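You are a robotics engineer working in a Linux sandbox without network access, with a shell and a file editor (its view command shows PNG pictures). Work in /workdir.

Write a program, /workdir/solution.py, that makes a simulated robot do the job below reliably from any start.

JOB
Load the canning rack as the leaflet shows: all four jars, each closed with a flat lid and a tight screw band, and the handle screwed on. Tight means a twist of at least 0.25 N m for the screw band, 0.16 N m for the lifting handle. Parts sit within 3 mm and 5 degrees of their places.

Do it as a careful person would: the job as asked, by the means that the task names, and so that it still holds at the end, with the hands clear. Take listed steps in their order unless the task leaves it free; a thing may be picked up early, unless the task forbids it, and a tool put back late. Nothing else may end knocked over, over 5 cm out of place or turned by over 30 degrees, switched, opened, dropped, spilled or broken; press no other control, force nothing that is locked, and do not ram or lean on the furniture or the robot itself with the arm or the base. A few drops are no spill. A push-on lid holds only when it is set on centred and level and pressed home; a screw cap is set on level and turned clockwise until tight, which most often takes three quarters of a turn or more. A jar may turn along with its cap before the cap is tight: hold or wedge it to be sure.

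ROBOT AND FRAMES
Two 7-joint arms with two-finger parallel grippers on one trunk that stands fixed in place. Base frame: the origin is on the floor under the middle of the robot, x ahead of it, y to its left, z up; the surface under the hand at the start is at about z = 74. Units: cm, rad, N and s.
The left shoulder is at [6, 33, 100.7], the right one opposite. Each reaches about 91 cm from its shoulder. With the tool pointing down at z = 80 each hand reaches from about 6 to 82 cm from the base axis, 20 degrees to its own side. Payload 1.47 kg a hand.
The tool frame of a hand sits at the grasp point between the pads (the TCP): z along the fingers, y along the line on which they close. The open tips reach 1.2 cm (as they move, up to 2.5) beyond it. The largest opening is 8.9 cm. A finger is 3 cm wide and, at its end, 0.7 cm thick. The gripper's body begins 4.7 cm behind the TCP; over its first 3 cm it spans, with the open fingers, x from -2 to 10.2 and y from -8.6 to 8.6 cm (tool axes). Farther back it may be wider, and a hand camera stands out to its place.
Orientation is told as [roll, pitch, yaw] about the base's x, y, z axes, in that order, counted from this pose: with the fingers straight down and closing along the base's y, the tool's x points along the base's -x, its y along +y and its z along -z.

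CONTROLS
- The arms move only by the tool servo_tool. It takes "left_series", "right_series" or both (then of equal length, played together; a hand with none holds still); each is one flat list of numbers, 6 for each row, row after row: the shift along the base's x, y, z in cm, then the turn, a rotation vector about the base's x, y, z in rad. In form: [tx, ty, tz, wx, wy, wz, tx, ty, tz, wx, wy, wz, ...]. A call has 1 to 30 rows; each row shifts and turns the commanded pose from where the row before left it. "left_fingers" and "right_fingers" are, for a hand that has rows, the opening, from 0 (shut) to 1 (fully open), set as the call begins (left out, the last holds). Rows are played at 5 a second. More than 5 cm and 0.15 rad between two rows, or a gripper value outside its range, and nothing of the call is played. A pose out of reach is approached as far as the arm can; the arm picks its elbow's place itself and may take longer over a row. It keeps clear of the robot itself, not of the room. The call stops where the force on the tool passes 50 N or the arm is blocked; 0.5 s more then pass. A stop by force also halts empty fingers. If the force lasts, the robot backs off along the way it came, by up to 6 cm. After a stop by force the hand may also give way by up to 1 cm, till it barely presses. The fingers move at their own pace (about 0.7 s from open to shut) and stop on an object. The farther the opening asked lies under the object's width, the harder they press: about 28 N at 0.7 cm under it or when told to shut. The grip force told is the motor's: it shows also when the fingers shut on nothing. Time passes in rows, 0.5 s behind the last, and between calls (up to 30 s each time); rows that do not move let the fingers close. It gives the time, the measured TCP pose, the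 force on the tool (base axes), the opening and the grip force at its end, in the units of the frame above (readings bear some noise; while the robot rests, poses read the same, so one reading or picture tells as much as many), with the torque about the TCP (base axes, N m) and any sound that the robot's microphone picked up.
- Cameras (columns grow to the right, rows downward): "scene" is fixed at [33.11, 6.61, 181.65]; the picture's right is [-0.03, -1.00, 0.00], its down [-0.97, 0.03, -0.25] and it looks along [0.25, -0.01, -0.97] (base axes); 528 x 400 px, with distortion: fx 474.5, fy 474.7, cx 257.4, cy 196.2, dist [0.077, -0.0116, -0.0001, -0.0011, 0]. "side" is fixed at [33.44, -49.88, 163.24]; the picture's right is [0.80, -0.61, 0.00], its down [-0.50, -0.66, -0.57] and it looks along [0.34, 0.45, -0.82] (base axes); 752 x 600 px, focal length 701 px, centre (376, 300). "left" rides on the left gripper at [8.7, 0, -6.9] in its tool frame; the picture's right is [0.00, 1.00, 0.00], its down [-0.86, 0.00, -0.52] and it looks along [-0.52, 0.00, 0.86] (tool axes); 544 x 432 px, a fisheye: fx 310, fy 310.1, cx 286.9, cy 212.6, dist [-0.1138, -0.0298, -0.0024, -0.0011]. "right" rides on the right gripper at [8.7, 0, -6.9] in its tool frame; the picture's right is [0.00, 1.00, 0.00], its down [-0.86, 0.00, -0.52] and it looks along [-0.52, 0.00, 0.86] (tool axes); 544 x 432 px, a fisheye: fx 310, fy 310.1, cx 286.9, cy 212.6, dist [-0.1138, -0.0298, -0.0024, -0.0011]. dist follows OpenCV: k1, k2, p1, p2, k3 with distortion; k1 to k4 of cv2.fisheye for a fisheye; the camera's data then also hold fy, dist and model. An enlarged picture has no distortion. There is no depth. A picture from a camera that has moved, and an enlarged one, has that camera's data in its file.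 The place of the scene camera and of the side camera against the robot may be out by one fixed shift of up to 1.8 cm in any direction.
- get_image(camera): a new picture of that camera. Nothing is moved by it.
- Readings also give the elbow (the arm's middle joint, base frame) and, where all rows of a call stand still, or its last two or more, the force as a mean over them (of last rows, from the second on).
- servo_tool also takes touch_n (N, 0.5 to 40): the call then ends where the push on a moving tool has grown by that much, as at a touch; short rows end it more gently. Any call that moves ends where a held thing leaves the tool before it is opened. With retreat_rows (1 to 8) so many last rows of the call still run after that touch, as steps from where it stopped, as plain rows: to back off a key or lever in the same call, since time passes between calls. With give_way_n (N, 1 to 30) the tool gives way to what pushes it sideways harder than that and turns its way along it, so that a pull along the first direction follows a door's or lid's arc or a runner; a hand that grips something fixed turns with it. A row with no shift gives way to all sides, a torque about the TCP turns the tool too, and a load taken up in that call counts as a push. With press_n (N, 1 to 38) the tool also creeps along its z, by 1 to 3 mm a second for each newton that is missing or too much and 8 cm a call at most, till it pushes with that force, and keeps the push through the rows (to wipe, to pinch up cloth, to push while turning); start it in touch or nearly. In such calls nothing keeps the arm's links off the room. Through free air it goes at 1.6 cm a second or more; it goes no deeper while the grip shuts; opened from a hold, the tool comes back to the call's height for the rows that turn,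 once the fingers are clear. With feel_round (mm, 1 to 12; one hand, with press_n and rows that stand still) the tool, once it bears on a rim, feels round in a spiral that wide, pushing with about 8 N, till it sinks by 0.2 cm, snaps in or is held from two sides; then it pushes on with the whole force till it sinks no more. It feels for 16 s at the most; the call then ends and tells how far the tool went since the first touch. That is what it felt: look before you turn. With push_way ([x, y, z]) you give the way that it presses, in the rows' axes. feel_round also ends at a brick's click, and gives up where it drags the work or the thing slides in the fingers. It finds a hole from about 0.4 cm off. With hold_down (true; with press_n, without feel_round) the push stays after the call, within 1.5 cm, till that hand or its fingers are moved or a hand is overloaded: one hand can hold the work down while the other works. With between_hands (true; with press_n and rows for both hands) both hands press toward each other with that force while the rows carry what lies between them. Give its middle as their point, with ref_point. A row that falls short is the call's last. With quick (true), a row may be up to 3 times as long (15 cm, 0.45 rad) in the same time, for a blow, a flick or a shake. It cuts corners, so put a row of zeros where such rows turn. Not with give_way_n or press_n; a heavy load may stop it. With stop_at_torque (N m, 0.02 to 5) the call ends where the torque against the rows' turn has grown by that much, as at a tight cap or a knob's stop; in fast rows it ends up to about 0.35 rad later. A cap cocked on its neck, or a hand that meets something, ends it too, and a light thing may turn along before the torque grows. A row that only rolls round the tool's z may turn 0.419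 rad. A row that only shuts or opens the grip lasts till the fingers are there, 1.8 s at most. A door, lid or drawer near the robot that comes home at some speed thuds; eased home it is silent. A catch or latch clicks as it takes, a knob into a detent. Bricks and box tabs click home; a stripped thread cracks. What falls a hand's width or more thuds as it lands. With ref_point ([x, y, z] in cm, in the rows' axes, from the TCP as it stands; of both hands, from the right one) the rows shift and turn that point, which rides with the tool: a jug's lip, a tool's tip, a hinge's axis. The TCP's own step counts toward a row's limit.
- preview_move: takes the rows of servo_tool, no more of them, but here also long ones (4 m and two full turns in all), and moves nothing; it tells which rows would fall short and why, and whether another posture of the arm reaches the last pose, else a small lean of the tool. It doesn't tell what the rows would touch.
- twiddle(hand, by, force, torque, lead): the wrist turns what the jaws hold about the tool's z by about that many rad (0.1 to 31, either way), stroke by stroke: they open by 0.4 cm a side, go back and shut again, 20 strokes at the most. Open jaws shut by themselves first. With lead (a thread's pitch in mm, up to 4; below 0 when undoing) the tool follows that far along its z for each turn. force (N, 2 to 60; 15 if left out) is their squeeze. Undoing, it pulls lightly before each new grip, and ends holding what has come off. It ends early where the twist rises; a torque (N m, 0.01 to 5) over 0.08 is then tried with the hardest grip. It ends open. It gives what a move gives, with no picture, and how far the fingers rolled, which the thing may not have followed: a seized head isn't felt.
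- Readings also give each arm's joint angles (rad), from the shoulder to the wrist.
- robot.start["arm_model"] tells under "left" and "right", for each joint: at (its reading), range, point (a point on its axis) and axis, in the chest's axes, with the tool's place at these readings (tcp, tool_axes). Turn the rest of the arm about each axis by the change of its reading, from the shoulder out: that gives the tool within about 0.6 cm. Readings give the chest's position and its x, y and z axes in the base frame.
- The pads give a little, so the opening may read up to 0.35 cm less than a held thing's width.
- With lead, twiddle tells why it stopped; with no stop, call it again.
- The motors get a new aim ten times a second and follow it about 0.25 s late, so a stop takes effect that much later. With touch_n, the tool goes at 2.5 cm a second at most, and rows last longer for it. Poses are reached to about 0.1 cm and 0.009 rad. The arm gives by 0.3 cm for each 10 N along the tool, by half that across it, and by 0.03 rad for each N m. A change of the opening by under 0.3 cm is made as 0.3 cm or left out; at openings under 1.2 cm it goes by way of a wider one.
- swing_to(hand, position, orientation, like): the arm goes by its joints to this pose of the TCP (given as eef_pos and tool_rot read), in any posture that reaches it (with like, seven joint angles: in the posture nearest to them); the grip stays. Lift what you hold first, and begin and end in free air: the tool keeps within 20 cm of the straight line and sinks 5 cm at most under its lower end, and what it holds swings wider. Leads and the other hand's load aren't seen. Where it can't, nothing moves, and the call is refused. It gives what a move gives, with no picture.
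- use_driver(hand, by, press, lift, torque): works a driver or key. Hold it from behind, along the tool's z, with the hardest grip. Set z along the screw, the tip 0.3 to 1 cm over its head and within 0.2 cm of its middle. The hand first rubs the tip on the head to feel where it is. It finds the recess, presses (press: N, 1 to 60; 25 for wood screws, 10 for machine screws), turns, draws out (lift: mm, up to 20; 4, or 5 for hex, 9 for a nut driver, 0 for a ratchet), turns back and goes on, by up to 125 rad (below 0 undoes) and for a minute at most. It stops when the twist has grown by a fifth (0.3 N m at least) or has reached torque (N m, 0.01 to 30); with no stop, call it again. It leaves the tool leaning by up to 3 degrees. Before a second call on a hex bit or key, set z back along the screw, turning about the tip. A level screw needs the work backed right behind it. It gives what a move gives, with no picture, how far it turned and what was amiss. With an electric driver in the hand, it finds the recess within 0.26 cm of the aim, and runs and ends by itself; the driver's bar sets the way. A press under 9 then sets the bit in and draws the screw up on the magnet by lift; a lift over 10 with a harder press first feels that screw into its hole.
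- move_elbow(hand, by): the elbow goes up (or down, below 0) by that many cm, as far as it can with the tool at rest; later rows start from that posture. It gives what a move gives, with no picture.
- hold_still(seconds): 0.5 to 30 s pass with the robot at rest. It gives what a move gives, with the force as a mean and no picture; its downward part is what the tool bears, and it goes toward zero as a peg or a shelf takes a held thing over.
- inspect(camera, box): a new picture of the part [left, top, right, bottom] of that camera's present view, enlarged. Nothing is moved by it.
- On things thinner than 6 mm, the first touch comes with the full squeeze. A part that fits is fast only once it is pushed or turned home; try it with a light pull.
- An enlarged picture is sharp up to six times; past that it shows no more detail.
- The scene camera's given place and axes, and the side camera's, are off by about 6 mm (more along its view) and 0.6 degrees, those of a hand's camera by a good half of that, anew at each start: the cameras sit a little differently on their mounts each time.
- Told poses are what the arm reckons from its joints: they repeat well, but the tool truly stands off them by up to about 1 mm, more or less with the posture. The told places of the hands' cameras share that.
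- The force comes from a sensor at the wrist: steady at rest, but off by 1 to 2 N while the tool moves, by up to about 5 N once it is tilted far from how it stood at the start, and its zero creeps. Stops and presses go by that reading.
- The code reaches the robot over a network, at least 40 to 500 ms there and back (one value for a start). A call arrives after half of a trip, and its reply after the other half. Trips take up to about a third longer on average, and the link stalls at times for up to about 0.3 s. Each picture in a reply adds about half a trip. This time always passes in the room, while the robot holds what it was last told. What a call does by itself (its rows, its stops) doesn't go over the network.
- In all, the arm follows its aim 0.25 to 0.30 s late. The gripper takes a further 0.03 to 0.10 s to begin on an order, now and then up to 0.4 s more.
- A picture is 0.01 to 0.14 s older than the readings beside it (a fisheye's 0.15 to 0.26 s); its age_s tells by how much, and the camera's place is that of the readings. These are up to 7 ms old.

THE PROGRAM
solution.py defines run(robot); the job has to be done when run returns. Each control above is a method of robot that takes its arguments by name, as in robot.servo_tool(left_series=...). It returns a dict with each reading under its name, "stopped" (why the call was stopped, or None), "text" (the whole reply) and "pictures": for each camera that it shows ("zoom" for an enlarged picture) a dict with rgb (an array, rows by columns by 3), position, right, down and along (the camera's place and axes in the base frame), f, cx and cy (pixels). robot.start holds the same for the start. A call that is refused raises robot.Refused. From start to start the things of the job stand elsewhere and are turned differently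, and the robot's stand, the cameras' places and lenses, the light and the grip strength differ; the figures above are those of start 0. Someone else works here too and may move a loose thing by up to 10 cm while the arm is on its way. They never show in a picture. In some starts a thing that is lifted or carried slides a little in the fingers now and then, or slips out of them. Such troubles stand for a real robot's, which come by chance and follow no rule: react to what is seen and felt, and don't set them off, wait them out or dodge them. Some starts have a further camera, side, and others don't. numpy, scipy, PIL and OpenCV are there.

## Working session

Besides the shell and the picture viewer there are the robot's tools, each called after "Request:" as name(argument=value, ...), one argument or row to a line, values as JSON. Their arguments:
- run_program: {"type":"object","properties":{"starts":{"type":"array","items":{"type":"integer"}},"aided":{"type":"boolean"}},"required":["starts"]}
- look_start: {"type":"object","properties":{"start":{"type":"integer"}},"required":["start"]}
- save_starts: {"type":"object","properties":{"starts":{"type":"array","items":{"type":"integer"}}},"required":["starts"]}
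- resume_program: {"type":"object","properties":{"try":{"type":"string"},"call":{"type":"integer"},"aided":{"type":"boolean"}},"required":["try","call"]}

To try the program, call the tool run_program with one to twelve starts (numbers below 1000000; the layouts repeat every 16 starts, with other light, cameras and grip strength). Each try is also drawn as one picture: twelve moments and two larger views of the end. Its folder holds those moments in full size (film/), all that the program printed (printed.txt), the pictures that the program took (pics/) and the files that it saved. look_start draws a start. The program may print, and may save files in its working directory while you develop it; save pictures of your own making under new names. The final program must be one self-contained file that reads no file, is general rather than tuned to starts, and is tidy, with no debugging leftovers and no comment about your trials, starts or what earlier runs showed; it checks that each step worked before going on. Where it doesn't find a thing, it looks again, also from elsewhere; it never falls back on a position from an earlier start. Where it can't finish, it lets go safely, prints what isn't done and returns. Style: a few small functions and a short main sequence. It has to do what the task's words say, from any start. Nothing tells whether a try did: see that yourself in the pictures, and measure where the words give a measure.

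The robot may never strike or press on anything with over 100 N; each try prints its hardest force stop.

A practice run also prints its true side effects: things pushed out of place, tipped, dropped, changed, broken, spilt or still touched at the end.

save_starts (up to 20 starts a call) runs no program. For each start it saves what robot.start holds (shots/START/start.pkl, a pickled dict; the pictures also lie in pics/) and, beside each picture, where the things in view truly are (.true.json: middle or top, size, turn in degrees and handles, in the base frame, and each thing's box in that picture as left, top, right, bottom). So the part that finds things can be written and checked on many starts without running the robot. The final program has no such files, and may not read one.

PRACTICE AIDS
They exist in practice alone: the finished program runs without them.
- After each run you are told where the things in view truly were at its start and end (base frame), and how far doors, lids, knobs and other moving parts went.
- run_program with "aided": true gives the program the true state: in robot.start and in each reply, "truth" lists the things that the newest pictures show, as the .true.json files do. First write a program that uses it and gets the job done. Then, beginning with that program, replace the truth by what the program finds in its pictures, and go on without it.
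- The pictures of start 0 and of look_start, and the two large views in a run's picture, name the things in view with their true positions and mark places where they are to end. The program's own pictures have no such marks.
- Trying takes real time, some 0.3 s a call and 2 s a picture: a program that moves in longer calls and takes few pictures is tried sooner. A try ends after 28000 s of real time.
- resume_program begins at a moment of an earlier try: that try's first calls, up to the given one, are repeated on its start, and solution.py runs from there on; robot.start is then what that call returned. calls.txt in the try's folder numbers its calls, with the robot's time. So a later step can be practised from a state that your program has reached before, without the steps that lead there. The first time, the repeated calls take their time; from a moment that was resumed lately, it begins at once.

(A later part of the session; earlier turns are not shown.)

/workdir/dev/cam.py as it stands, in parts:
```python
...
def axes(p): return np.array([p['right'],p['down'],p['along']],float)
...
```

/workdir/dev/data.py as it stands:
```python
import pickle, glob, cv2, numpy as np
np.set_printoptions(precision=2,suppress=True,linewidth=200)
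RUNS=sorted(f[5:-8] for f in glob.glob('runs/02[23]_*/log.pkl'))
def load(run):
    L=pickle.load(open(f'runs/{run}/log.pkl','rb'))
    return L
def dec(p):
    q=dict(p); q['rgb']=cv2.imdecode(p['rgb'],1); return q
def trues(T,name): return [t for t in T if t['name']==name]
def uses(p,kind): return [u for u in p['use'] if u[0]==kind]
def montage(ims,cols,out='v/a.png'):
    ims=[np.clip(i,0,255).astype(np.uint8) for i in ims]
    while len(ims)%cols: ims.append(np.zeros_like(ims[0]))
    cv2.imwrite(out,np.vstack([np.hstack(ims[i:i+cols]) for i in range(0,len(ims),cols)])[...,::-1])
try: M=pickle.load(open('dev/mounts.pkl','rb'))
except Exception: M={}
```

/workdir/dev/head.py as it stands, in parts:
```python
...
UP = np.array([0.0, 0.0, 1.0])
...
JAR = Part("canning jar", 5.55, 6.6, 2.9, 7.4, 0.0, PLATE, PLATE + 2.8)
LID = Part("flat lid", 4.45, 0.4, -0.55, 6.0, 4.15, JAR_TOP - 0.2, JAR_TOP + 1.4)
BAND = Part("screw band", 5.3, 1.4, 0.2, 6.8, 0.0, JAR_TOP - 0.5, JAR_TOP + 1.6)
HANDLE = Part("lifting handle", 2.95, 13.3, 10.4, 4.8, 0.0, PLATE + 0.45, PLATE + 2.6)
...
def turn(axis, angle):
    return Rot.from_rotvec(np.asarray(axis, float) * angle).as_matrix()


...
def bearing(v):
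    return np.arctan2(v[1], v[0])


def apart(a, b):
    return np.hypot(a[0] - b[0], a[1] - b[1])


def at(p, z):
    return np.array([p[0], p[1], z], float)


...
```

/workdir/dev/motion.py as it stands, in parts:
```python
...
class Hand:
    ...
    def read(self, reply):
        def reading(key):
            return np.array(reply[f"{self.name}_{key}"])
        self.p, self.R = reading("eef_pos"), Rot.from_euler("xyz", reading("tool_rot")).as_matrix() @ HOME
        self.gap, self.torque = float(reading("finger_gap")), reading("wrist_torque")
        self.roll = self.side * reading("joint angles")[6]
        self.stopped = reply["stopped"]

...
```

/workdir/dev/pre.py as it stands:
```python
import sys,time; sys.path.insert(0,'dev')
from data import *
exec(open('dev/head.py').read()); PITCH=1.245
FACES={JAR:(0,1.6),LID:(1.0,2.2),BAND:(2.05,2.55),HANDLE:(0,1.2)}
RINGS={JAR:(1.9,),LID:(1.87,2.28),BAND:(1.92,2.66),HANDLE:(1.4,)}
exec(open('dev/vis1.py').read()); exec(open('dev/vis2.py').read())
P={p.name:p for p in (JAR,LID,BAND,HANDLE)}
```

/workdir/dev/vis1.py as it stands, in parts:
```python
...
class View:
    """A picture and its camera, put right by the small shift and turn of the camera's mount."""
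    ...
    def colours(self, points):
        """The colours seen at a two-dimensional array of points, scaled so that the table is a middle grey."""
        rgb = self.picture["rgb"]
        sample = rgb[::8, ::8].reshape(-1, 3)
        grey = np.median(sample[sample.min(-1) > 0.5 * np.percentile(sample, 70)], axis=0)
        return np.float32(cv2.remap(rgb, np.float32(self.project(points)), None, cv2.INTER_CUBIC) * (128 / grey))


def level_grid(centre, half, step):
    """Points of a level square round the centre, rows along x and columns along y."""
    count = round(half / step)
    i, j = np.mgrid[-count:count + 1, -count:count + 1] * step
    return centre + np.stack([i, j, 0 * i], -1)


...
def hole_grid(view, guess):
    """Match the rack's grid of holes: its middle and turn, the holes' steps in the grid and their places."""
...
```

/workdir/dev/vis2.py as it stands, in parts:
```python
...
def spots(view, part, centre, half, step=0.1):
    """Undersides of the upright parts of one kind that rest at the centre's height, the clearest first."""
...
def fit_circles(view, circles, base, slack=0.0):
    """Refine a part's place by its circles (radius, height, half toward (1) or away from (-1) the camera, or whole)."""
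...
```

```bash
cd /workdir; cat > /tmp/t10.py <<'E'
exec(open('dev/pre.py').read()); S=pickle.load(open('/tmp/S.pkl','rb')); rng=np.random.default_rng(0)
RINGS[LID]=(1.78,1.96,2.28)
FIT={JAR:[[(1.9,6.6,0)],[(1.9,6.6,0),(2.5,6.6,0)]],LID:[[(1.87,.4,0)],[(1.87,.4,0),(2.28,.4,0)],[(2.28,.4,0)],[(1.8,.4,0),(1.95,.4,0),(2.28,.4,0),(.78,.4,0)]],BAND:[[(1.92,1.4,0),(2.66,1.4,0)]],HANDLE:[[(1.4,13.3,0)]]}
ims=[]
for (name,kind),s in S.items():
    if kind!='rack': continue
    part=P[name]; R=[]; t0=time.time()
    for e in s[:130]:
        v=View(dec(e['pic']),e['mount']); pl,val=spots(v,part,at(e['guess'],e['base'][2]),3)
        t=trues(e['pic']['truth'],'canning rack')[0]; g=hole_grid(v,t['centre'])
        if g is None or apart(g[0],t['centre'])>.5: continue
        ref=e['base']+at(g[0]-t['centre'],0)
        k=np.argmin(np.linalg.norm((pl-e['base'])[:,:2],axis=1))
        R.append([val[k],apart(pl[k],ref)]+[apart(fit_circles(v,c,pl[k]),ref) for c in FIT[part]])
        if part is LID and (R[-1][3]>.13 or val[k]<.55) and len(ims)<14: ims.append(v.colours(level_grid(ref+.4*UP,3.6,.032))[::-1,::-1]); print(e['run'],e['i'],np.array(R[-1]))
    R=np.array(R); print(name,kind,'true',np.percentile(R[:,0],[0,5,50]),'\n',np.percentile(R[:,1:],[50,90,100],axis=0).T.round(3).tolist())
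montage(ims,7)
E
python /tmp/t10.py
```

```text
canning jar rack true [0.92 0.94 0.96] 
 [[0.093, 0.172, 0.223], [0.071, 0.13, 0.177], [0.074, 0.134, 0.17]]
022_start10 26 [0.62 0.3  0.11 0.14 0.47 0.12]
022_start10 32 [0.66 0.37 0.13 0.37 0.4  0.27]
022_start10 42 [0.64 0.32 0.11 0.18 0.49 0.14]
022_start10 50 [0.36 2.74 2.74 2.74 2.71 2.74]
022_start10 58 [0.44 0.58 0.5  0.35 0.08 0.4 ]
022_start4 26 [0.67 0.35 0.13 0.14 0.14 0.13]
022_start4 50 [0.19 0.32 0.03 0.06 0.17 0.06]
022_start6 29 [0.69 0.36 0.13 0.14 0.44 0.12]
022_start6 32 [0.65 0.29 0.16 0.18 0.42 0.15]
023_start16 45 [0.65 0.11 0.15 0.13 0.13 0.12]
023_start16 54 [0.64 0.16 0.12 0.15 0.51 0.13]
023_start18 26 [0.81 0.24 0.12 0.16 0.33 0.09]
023_start18 32 [0.76 0.34 0.1  0.18 0.43 0.11]
023_start18 53 [0.71 0.38 0.08 0.14 0.37 0.12]
flat lid rack true [0.19 0.58 0.69] 
 [[0.27, 0.352, 3.114], [0.087, 0.149, 3.282], [0.098, 0.209, 2.993], [0.346, 0.474, 3.0], [0.079, 0.157, 3.067]]
screw band rack true [0.9  0.91 0.93] 
 [[0.08, 0.133, 0.215], [0.07, 0.113, 0.206]]
lifting handle rack true [0.59 0.64 0.72] 
 [[0.09, 0.128, 0.162], [0.036, 0.062, 0.1]]
```

View /workdir/v/a.png

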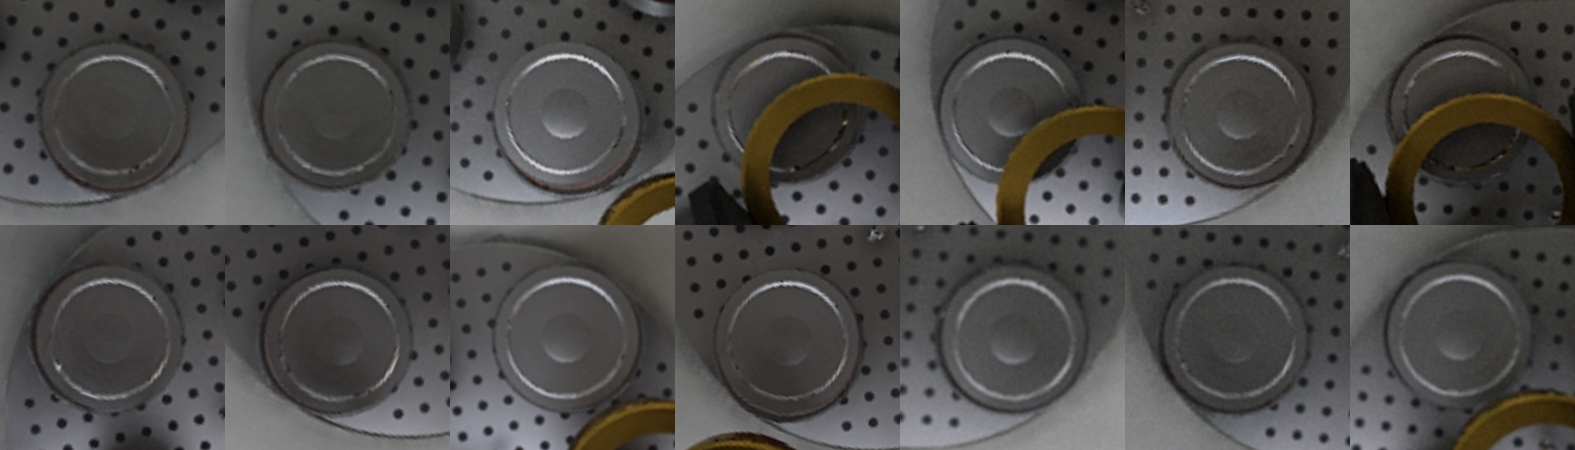

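```bash
cd /workdir; cat > /tmp/t6.py <<'E'
exec(open('dev/pre.py').read()); S=pickle.load(open('/tmp/S.pkl','rb')); ims=[]
for part,z,half in ((HANDLE,.2,3.6),(JAR,5.6,4.2)):
    s=S[part.name,'held']
    for e in [s[int(i)] for i in np.linspace(0,len(s)-1,12)]:
        v=View(dec(e['pic']),e['mount']); c=e['base']+UP*z; g=level_grid(0*c,half,half/130); R=turn(UP,bearing(-v.axes[1]))
        ims.append((v.colours(c+g@R.T)[::-1,::-1]/255)**.6*255)
montage(ims,6)
E
python /tmp/t6.py
```

```text
(no output)
```

View /workdir/v/a.png

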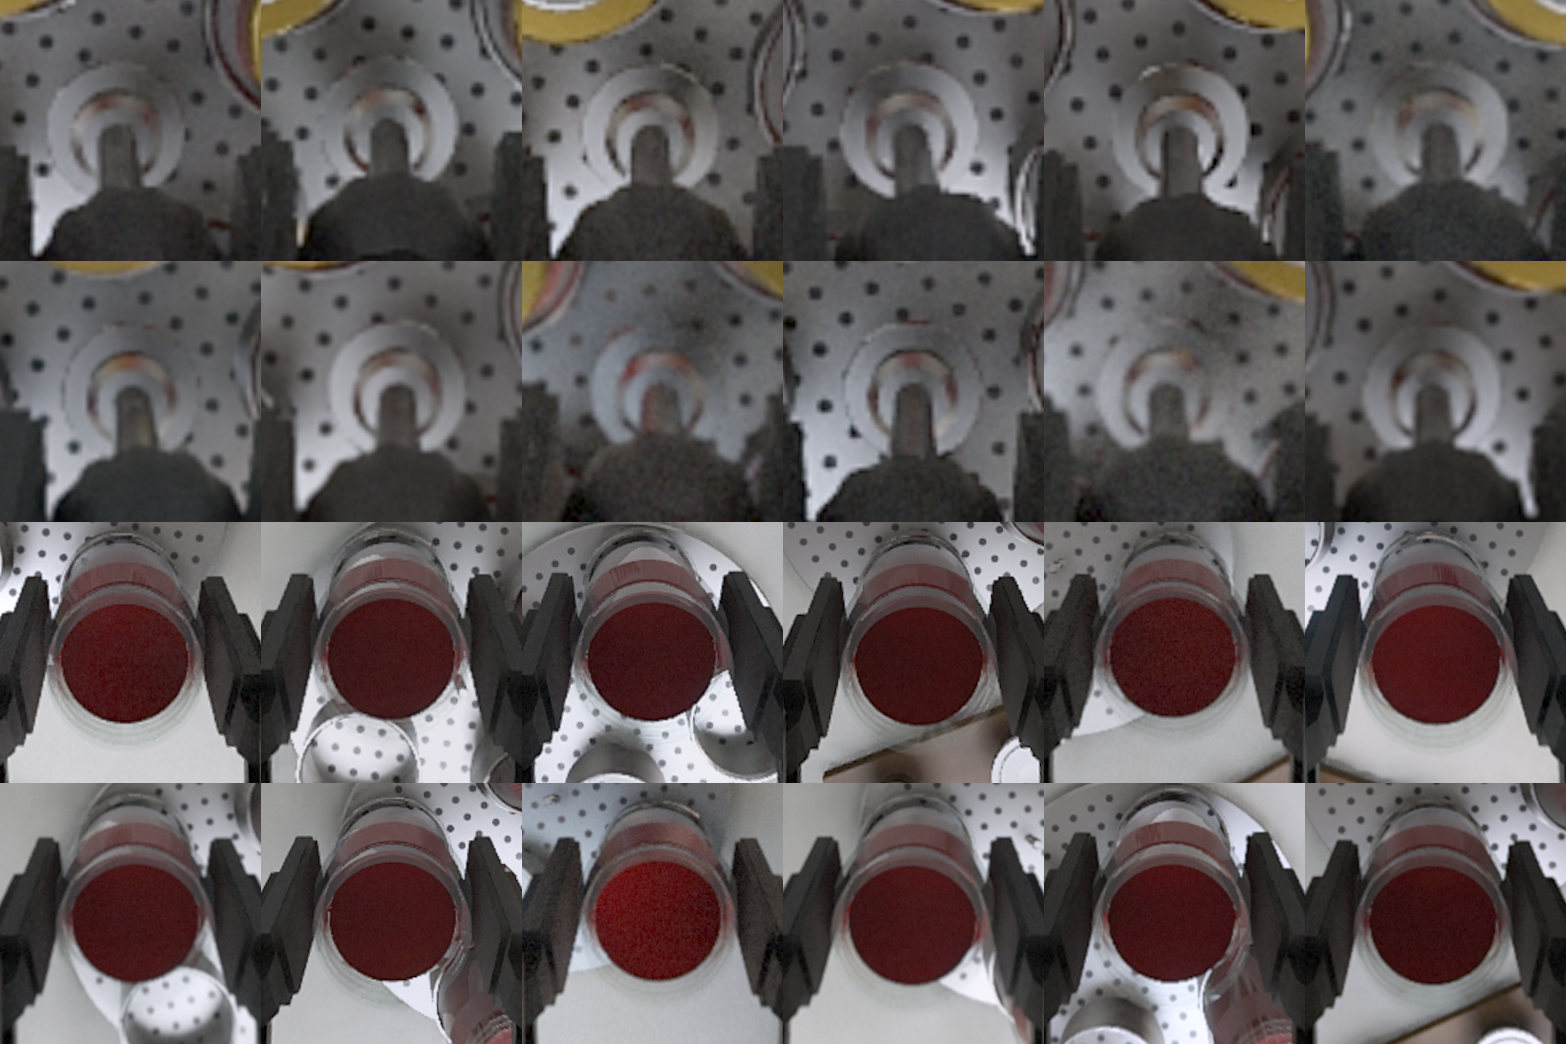

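```bash
cd /workdir; ls; ls dev; cat dev/head.py; cat dev/motion.py
```

```text
dev
pics
runs
shots
solution.py
start0
v
aid.py
base.py
cam.py
data.py
e1.py
e10.py
e11.py
e2.py
e3.py
e4.py
e5.py
e6.py
e7.py
e8.py
e9.py
fk.py
head.py
m1.py
mont.py
motion.py
mounts.pkl
pre.py
r1.py
r2.py
r3.py
r4.py
r5.py
show.py
truthjob.py
truthvis.py
vis1.py
vis2.py
x1.py
x2.py
"""Load the canning rack: four jars, four flat lids, four screw bands, then the lifting handle."""
from collections import namedtuple

import cv2
import numpy as np
from scipy.ndimage import map_coordinates, maximum_filter
from scipy.optimize import least_squares
from scipy.spatial.transform import Rotation as Rot

TABLE = 74.0
PLATE = TABLE + 0.9            # top of the rack's plate
JAR_TOP = PLATE + 6.6          # mouth of a jar that stands in its cup
TRAVEL = TABLE + 13.5          # height at which an empty hand clears the jars
LEAN = 0.45                    # the fingers lean outward: more reach, and the camera looks down
CAMERA = np.array([8.7, 0.0, -6.9])
HOME = np.diag([-1.0, 1.0, -1.0])
UP = np.array([0.0, 0.0, 1.0])
STILL = [0.0] * 6

# bite: height of the fingertips over the part's underside; wide, shut: finger openings;
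# rest: height of its underside on the rack before it is screwed; over: the same just before it is lowered
Part = namedtuple("Part", "name width height bite wide shut rest over")
JAR = Part("canning jar", 5.55, 6.6, 2.9, 7.4, 0.0, PLATE, PLATE + 2.8)
LID = Part("flat lid", 4.45, 0.4, -0.55, 6.0, 4.15, JAR_TOP - 0.2, JAR_TOP + 1.4)
BAND = Part("screw band", 5.3, 1.4, 0.2, 6.8, 0.0, JAR_TOP - 0.5, JAR_TOP + 1.6)
HANDLE = Part("lifting handle", 2.95, 13.3, 10.4, 4.8, 0.0, PLATE + 0.45, PLATE + 2.6)


class Trouble(Exception):
    """A step did not work."""


# ---------------------------------------------------------------- geometry

def turn(axis, angle):
    return Rot.from_rotvec(np.asarray(axis, float) * angle).as_matrix()


def way(heading):
    return np.array([np.cos(heading), np.sin(heading), 0.0])


def bearing(v):
    return np.arctan2(v[1], v[0])


def apart(a, b):
    return np.hypot(a[0] - b[0], a[1] - b[1])


def at(p, z):
    return np.array([p[0], p[1], z], float)


def line_distance(p, a, b):
    """Distance on the table from the point(s) p to the stretch from a to b."""
    p, a, b = (np.asarray(v)[..., :2] for v in (p, a, b))
    share = np.clip((p - a) @ (b - a) / max((b - a) @ (b - a), 1e-9), 0, 1)
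    return np.linalg.norm(p - a - share[..., None] * (b - a), axis=-1)


def attitude(heading, lean):
    """Tool axes with the camera toward the heading and the fingers leaning that way."""
    return turn(UP, heading) @ turn([0, 1, 0], -lean) @ np.diag([1.0, -1.0, -1.0])


def grasp_pose(part, base, heading, lean=LEAN):
    """Tool pose that puts the low corners of the fingertips beside an upright part."""
    tip = np.interp(part.width, [3, 4.5, 5.4, 7], [2.45, 2.33, 2.2, 1.85])
    ahead = 1.5 * np.cos(lean) - tip * np.sin(lean) - 0.4
    z = max(base[2] + part.bite, TABLE + 0.15) + tip * np.cos(lean) + 1.5 * np.sin(lean)
    return at(base, z) + ahead * way(heading), attitude(heading, lean)


def view_pose(point, z, heading, lean=LEAN):
    """Tool pose at height z with the camera straight above the point."""
    R = attitude(heading, lean)
    return at(point - R @ CAMERA, z), R


# ---------------------------------------------------------------- one arm

class Hand:
    def __init__(self, robot, name):
        self.robot, self.name = robot, name
        self.side = 1 if name == "left" else -1
        self.shoulder = np.add(robot.start["chest position"], robot.start["arm_model"][name]["point"][1])
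        self.mount = np.zeros(6)
        self.parked = False
        self.read(robot.start)

    def read(self, reply):
        def reading(key):
            return np.array(reply[f"{self.name}_{key}"])
        self.p, self.R = reading("eef_pos"), Rot.from_euler("xyz", reading("tool_rot")).as_matrix() @ HOME
        self.gap, self.torque = float(reading("finger_gap")), reading("wrist_torque")
        self.roll = self.side * reading("joint angles")[6]
        self.stopped = reply["stopped"]

    def outward(self, p):
        return bearing(np.subtract(p[:2], self.shoulder[:2]))

    def reaches(self, p, R):
        """True if the wrist stays short of the stretched arm's length."""
        arm = p - 24.7 * R[:, 2] - self.shoulder
        along = arm @ R[:, 2]
        return np.hypot(along, np.linalg.norm(arm - along * R[:, 2]) - 7.6) < 64.2

    def play(self, rows, gap=None, **how):
        """Run rows; True if nothing stopped them."""
        if gap is not None:
            how[self.name + "_fingers"] = float(gap) / 8.9
        for first in range(0, len(rows), 30):
            how[self.name + "_series"] = np.ravel(rows[first:first + 30]).astype(float).tolist()
            self.read(self.robot.servo_tool(**how))
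            if self.stopped:
                break
        return not self.stopped

    def move(self, *poses, step=4.0, **how):
        rows, p, R = [], self.p, self.R
        for p1, R1 in poses:
            row = np.r_[p1 - p, Rot.from_matrix(R1 @ R.T).as_rotvec()]
            count = int(np.ceil(max(np.linalg.norm(row[:3]) / step, np.linalg.norm(row[3:]) / 0.14, 1e-6)))
            rows += [row / count] * count
            p, R = p1, R1
        return self.play(rows + [STILL], **how)

    def swing(self, p, R, roll=0.0):
        like = [-self.side * self.outward(p), 0.1, 0.0, 1.9, 0.0, 1.0, self.side * roll]
        self.read(self.robot.swing_to(hand=self.name, position=p.tolist(), like=[float(q) for q in like],
                                      orientation=Rot.from_matrix(R @ HOME).as_euler("xyz").tolist()))

    def lower(self, depth):
        """Go down gently; True at a touch."""
        return not self.play([[0, 0, -0.2, 0, 0, 0]] * int(np.ceil(max(depth, 0.2) / 0.2)), touch_n=3)

    def press(self, rows, force, **how):
        return self.play(rows, press_n=force, push_way=[0, 0, -1], **how)

    def holds(self, width):
        return abs(self.gap - width) < 0.4

    def look(self):
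        return corrected(self.robot.get_image(camera=self.name)["pictures"][self.name], self.mount)


# ---------------------------------------------------------------- the job

class Job:
    def __init__(self, robot):
        self.robot = robot
        self.hands = Hand(robot, "left"), Hand(robot, "right")
        self.floor = TRAVEL
        self.loose = {JAR: [], LID: [], BAND: [], HANDLE: []}
        self.fitted = {JAR: [], LID: [], BAND: [], HANDLE: []}
        self.rack = self.yaw = self.stand = None

    # ---- getting about

    def nearest_hand(self, p):
        return min(self.hands, key=lambda hand: apart(hand.shoulder, p))

    def place_of(self, part, cup):
        offset = 0 if part is HANDLE else 6.55 * way(self.yaw + np.pi / 4 + cup * np.pi / 2)
        return at(self.rack + offset, part.rest)

    def park(self, hand):
        if hand.parked:
            return
        if hand.p[2] < TABLE + 22:
            back = hand.p - 6 * way(hand.outward(hand.p)) * (apart(hand.p, hand.shoulder) > 50)
            hand.move((at(hand.p, max(hand.p[2], self.floor)), hand.R), (at(back, TABLE + 25), hand.R))
        hand.swing(np.array([42.0, 48.0 * hand.side, TABLE + 32]), attitude(0.3 * hand.side, LEAN))
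        hand.parked = True

    def make_room(self, hand):
        self.park(self.hands[hand is self.hands[0]])
        hand.parked = False

    def travel(self, hand, p, R, gap=None):
        """Take the empty hand to a pose, over everything on the table."""
        self.make_room(hand)
        if not hand.move((at(hand.p, max(hand.p[2], min(self.floor, p[2]))), hand.R), (p, R), gap=gap):
            raise Trouble(f"the {hand.name} hand's way was blocked")

    def view(self, hand, part, base, heading=None, lean=LEAN):
        """Look straight down on a part; returns where it is, or None."""
        heading = hand.outward(base) if heading is None else heading
        self.travel(hand, *view_pose(base, max(self.floor, base[2] + part.height + 5), heading, lean), part.wide)
        return self.find(hand.look(), part, base)

    def free_spot(self, start, giver, taker):
        """A clear place on the table that both hands reach with ease."""
        grid = np.mgrid[36:77:2.0, -44:45:2.0].reshape(2, -1).T

        def distance(p):
            return np.linalg.norm(grid - p[:2], axis=1)
        room = [distance(self.rack) - 11, line_distance(grid, *self.stand) - 1]
        room += [distance(p) - 1 for things in self.loose.values() for p in things if apart(p, start) > 1]
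        strain = [9 - np.min(room, axis=0), distance(taker.shoulder) - 74, distance(giver.shoulder) - 74, 52 - distance(giver.shoulder)]
        return at(grid[np.argmin(distance(start) + 30 * np.maximum(strain, 0).sum(axis=0))], TABLE)

    # ---- picking and placing upright parts

    def lean_for(self, hand, part, *bases):
        for lean in (LEAN, 0.55, 0.65, 0.8):
            poses = [grasp_pose(part, base, hand.outward(base), lean) for base in bases]
            if all(hand.reaches(p + rise * UP, R) for p, R in poses for rise in (0, 4)):
                return lean
        return None

    def heading_for(self, hand, part, base, lean):
        """The heading near outward that keeps the fingers off the neighbours."""
        others = [(p, kind.width / 2) for kind, things in self.loose.items() for p in things
                  if apart(p, base) > 2 and p[2] + kind.height > base[2] + part.bite]

        def merit(offset):
            p, R = grasp_pose(part, base, hand.outward(base) + offset, lean)
            fingers = [p + side * R[:, 1] * (part.wide / 2 + 0.6) for side in (1, -1)]
            room = min([apart(finger, q) - radius for finger in fingers for q, radius in others] + [3.0])
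            return room - 0.3 * abs(offset) - 9 * (not hand.reaches(p + 2 * UP, R))
        return hand.outward(base) + max(np.arange(-0.75, 0.8, 0.25), key=merit)

    def grip(self, hand, part, base, heading, lean=LEAN):
        """Come down on a part that was just viewed and close on it."""
        p, R = grasp_pose(part, base, heading, lean)
        hand.move((at(p, base[2] + part.height + 3.6), R))
        if hand.move((p, R), step=0.5, touch_n=8):
            hand.play([STILL], gap=part.shut)
            if hand.holds(part.width):
                return True
        self.let_go(hand, part)
        return False

    def let_go(self, hand, part):
        hand.play([STILL] * 3 + [[0, 0, 1.5, 0, 0, 0]] * 2, gap=part.width + 1.3)

    def pick(self, hand, part, base, lean):
        """Take a loose part; returns where its underside is in the tool frame, or None."""
        for _ in range(3):
            heading = self.heading_for(hand, part, base, lean)
            seen = self.view(hand, part, base, heading, lean)
            if seen is None:
                break
            shift, base[:] = apart(seen, base), seen
            if shift < 2.5:
                if self.grip(hand, part, base, heading, lean):
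                    return hand.R.T @ (base - hand.p) * [1, 0, 1]
                break
        return None

    def carry(self, hand, part, hold, goal, R):
        """Bring the held part's underside to the goal, as low as the things on the way allow."""
        start = hand.p + hand.R @ hold
        tall = [p for p in self.loose[JAR] if apart(p, start) > 2] + [self.place_of(JAR, cup) for cup in self.fitted[JAR]]
        blocked = any(line_distance(p, start, goal) < 7.5 for p in tall)
        z = max(JAR_TOP + 1.6 if blocked else TABLE + 3.7, goal[2], start[2] + 1)
        lift = hand.p + (z - start[2]) * UP
        hand.move((lift, hand.R), (at(goal, z) - R @ hold, R), (goal - R @ hold, R), step=3.0)
        return not hand.stopped and hand.holds(part.width)

    def relay(self, part, base, taker):
        """Set a part down where the taker can fetch it."""
        giver = self.nearest_hand(base)
        spot = self.free_spot(base, giver, taker)
        lean = self.lean_for(giver, part, base, spot) or 0.8
        hold = self.pick(giver, part, base, lean)
        if hold is None or not self.carry(giver, part, hold, spot + 1.5 * UP, attitude(giver.outward(spot), lean)):
            return False
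        giver.lower(2.2)
        self.let_go(giver, part)
        base[:] = spot
        return True

    def seat(self, hand, part, cup, hold, lean):
        """Line the held part up with its place by sight and lower it; returns that place, or None."""
        goal = self.place_of(part, cup)
        R = attitude(hand.outward(goal), lean)
        under = {LID: JAR, BAND: LID}.get(part)
        aside = at(R @ (hold - CAMERA), 0) if under else 0
        for _ in range(4):
            if not self.carry(hand, part, hold, at(goal, part.over) + aside, R):
                return None
            picture = hand.look()
            self.find_rack(picture)
            goal = self.place_of(part, cup)
            if under:
                goal = self.find(picture, under, self.place_of(under, cup))
            held = self.find_held(picture, part, hand.p + hand.R @ hold)
            if held is None or goal is None:
                return None
            hold = hand.R.T @ (held - hand.p)
            hand.move((at(goal, part.over) - R @ hold, R), step=2.0)
            hand.lower(part.over - part.rest + 0.5)
            high = (hand.p + hand.R @ hold)[2] - part.rest
            self.debug('high', high)
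            if high > 0.4 and part is BAND:
                hand.press([STILL] * 5, 6, feel_round=3)
                high = (hand.p + hand.R @ hold)[2] - part.rest
                self.debug('felt', high)
            if high < (0.8 if part is LID else 0.4):
                return at(goal, part.rest)
        return None

    def install(self, part, cup):
        """Put one part on its place in the rack."""
        for _ in range(7):
            if not self.loose[part]:
                self.search(part)
            goal = self.place_of(part, cup)
            base = min(self.loose[part], key=lambda p: apart(p, goal))
            able = [hand for hand in self.hands if self.lean_for(hand, part, base, goal)]
            self.debug(part.name, base, goal, [h.name for h in able])
            if not able:
                if not self.relay(part, base, self.nearest_hand(goal)):
                    self.loose[part] = []
                continue
            hand = min(able, key=lambda h: max(apart(h.shoulder, base), apart(h.shoulder, goal)))
            lean = self.lean_for(hand, part, base, goal)
            hold = self.pick(hand, part, base, lean)
            self.loose[part] = [p for p in self.loose[part] if p is not base]
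            if hold is not None:
                goal = self.seat(hand, part, cup, hold, lean)
                self.let_go(hand, part)
                seen = None if goal is None else self.view(hand, part, goal, lean=lean)
                self.debug('result', None if seen is None else seen - goal)
                if seen is not None and apart(seen, goal) < 0.3:
                    self.fitted[part].append(cup)
                    return
            self.loose[part] = []
        raise Trouble(f"a {part.name} could not be put in its place")

    # ---- screwing

    def regrip(self, hand, part, cup, offset):
        """Grip a part on its thread, turned back from outward by the offset; returns its axis."""
        base = self.place_of(part, cup)
        heading = hand.outward(base) + offset
        for _ in range(3):
            self.travel(hand, *view_pose(base, max(self.floor, base[2] + part.height + 5), heading), part.wide)
            picture = hand.look()
            self.find_rack(picture)
            seen = self.find(picture, part, self.place_of(part, cup))
            if seen is not None and self.grip(hand, part, at(seen, part.rest - 0.55), heading):
                return seen
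            base = self.place_of(part, cup)
        raise Trouble(f"the {part.name} could not be gripped on its thread")

    def stroke(self, hand, part, cup, limit):
        """One clockwise stroke, as long as the arm's reach allows; returns its angle and the torque's zero."""
        base = self.place_of(part, cup)
        half = next((half for half in (1.4, 1.2, 1.0, 0.8, 0.6) if all(
            hand.reaches(*grasp_pose(part, base + UP, hand.outward(base) + side * half)) for side in (1, -1))), 0.45)
        self.regrip(hand, part, cup, half)
        zero, before = hand.torque, hand.R
        count = int(np.ceil(2 * half / 0.14))
        hand.press([STILL] * 2 + [[0, 0, 0, 0, 0, -2 * half / count]] * count, 9, give_way_n=2, stop_at_torque=limit)
        angle = np.linalg.norm(Rot.from_matrix(hand.R @ before.T).as_rotvec())
        self.debug('stroke', half, angle, hand.torque - zero, bool(hand.stopped))
        return angle, zero

    def wedge(self, hand, cup, tilt):
        """Tip the jar by its band till it wedges in its cup and twist; returns the highest twist."""
        base = self.regrip(hand, BAND, cup, 0.25)
        zero = hand.torque
        across = way(hand.outward(base) + np.pi / 2)
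        toward = across if across @ (base - self.rack) > 0 else -across
        hinge, pivot = np.cross(UP, toward), at(base, PLATE + 1.0) + 2.65 * toward
        hand.press([STILL] * 3 + [np.r_[0, 0, 0, hinge * tilt / 7]] * 7, 9, ref_point=(pivot - hand.p).tolist())
        twists = []
        while len(twists) < 8 and max(twists, default=0) < 0.37 and not hand.stopped:
            more = 0.005 * hinge * (tilt < 0.33)
            tilt += 2 * np.linalg.norm(more)
            axis = turn(hinge, tilt) @ UP
            hand.press([np.r_[np.cross(more, hand.p - pivot), more - 0.035 * axis]] * 2 + [STILL] * 2, 9)
            twists.append((hand.torque - zero) @ axis)
        self.debug('wedge', np.array(twists), hand.p - base)
        hand.press([np.r_[0, 0, 0, -hinge * tilt / 6]] * 6 + [STILL] * 2, 5, ref_point=(pivot - hand.p).tolist())
        self.let_go(hand, BAND)
        return max(twists, default=0)

    def tighten_band(self, cup):
        hand = self.nearest_hand(self.place_of(BAND, cup))
        turned = 0
        while turned < 1.35 * 2 * np.pi:
            turned += max(self.stroke(hand, BAND, cup, 0.25)[0], 0.7)
            self.let_go(hand, BAND)
        if not any(self.wedge(hand, cup, 0.28) > 0.33 for _ in range(8)):
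            raise Trouble("a screw band did not get tight")

    def tighten_handle(self):
        hand = self.nearest_hand(self.rack)
        for _ in range(40):
            zero, twist = self.stroke(hand, HANDLE, 0, 0.15)[1], 0
            for _ in range(7 if hand.stopped else 0):
                hand.press([[0, 0, 0, 0, 0, -0.03]] * 2 + [STILL] * 2, 9)
                twist = (hand.torque - zero)[2]
                self.debug('twist', twist)
                if twist > 0.25:
                    break
            self.let_go(hand, HANDLE)
            if twist > 0.25:
                return
        raise Trouble("the handle did not get tight")

    # ---- the lying handle

    def rod_grips(self, hand, knob, foot):
        """Poses on the rod: first the one from which the handle can be stood up, then far-reaching ones."""
        heading, middle = bearing(knob - foot), (knob + foot) / 2
        grips = [(knob - 4.2 * way(heading), attitude(heading, -LEAN))]
        out = hand.outward(middle)
        along = heading if np.cos(heading - out) > 0 else heading + np.pi
        for lean in (0.0, 0.15, 0.3):
            grips.append((middle - 1.5 * way(along), turn(way(out - np.pi / 2), lean) @ attitude(along, 0)))
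        grips += [(middle - 1.5 * way(along), attitude(along, lean)) for lean in (0.5, 0.8)]
        poses = []
        for point, R in grips:
            drop = -2.45 * R[2, 2] + 1.5 * abs(R[2, 0]) + 2.2 * abs(R[2, 1])
            z = TABLE + 0.35 + drop
            poses.append((at(point, TABLE + 1.7) + R[:, 2] * (z - TABLE - 1.7) / R[2, 2], R))
        return poses

    def stand_handle(self):
        """Pick the lying handle up by its rod and stand it on its foot."""
        ends = None
        for _ in range(7):
            ends = ends or self.search_handle()
            hand = self.nearest_hand(ends[0])
            self.make_room(hand)
            grips = self.rod_grips(hand, *ends)
            kind = next((k for k, (p, R) in enumerate(grips) if hand.reaches(p, R) and hand.reaches(p + 5 * UP, R)), len(grips) - 1)
            p, R = grips[kind]
            self.debug('handle', ends, kind, hand.name)
            above = at(p - 3 * way(hand.outward(p)), TABLE + 17)
            hand.move((at(hand.p, max(hand.p[2], TABLE + 20)), hand.R))
            hand.swing(above + 5 * UP, R, (bearing(R[:, 0]) - hand.outward(p) + np.pi) % (2 * np.pi) - np.pi)
            hand.move((above - 3 * UP, R), gap=3.0)
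            before, ends = ends, self.find_handle(hand.look(), ends)
            if ends is None or max(apart(a, b) for a, b in zip(before, ends)) > 2.5:
                continue
            p, R = self.rod_grips(hand, *ends)[kind]
            hand.move((p + 4 * UP, R))
            if hand.move((p, R), step=0.5, touch_n=8):
                hand.play([STILL], gap=0)
            knob, foot = ends
            taker = self.nearest_hand(self.rack)
            if not hand.holds(1.0):
                ends = None
            elif kind:
                shift = (apart(knob, hand.shoulder) - 56) * -way(hand.outward(knob))
                hand.move((hand.p + 2.5 * UP, R), (hand.p + 2.5 * UP + shift, R), (hand.p + UP + shift, R), step=3.0)
                hand.lower(1.4)
                ends = (knob + shift, foot + shift) if hand.holds(1.0) else None
            else:
                spot = self.free_spot(knob, hand, taker)
                hold = hand.R.T @ (at(foot, TABLE + 1.9) - hand.p)
                out, upright = hand.outward(spot), attitude(hand.outward(spot), np.pi / 2 - LEAN + 0.03)
                half = attitude(hand.outward(hand.p) + hand.roll / 2, -LEAN)
                hand.move((at(hand.p, TABLE + 13), R), (at(hand.p, TABLE + 13), half), (at(spot, TABLE + 13), attitude(out, -LEAN)),
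                          (spot + 2.5 * UP - upright @ hold, upright), step=3.0)
                ends = None
                if hand.holds(1.0):
                    hand.lower(4.0)
                    hand.play([STILL], gap=5.5)
                    back = hand.p - 7 * way(out) + 2 * UP
                    hand.move((back, upright), (at(back, TABLE + 20), attitude(out, LEAN)), step=2.0)
                    self.floor = TABLE + 19
                    seen = self.view(hand, HANDLE, spot)
                    self.debug('stood', seen, spot)
                    if seen is not None:
                        self.loose[HANDLE] = [seen]
                        return
            hand.play([STILL] * 3 + [[0, 0, 3, 0, 0, 0]] * 2, gap=3.0)
        raise Trouble("the handle could not be stood up")

    def calibration_views(self, hand):
        out = hand.outward(self.rack)
        point = self.rack - max(apart(self.rack, hand.shoulder) - 68, 3) * way(out)
        pictures = []
        for offset in (-0.9, 0.0, 0.9):
            self.travel(hand, *view_pose(point + 4 * offset * way(out + np.pi / 2), TRAVEL + 1, out + offset), 8.9)
            pictures.append(hand.look())
        return pictures
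```

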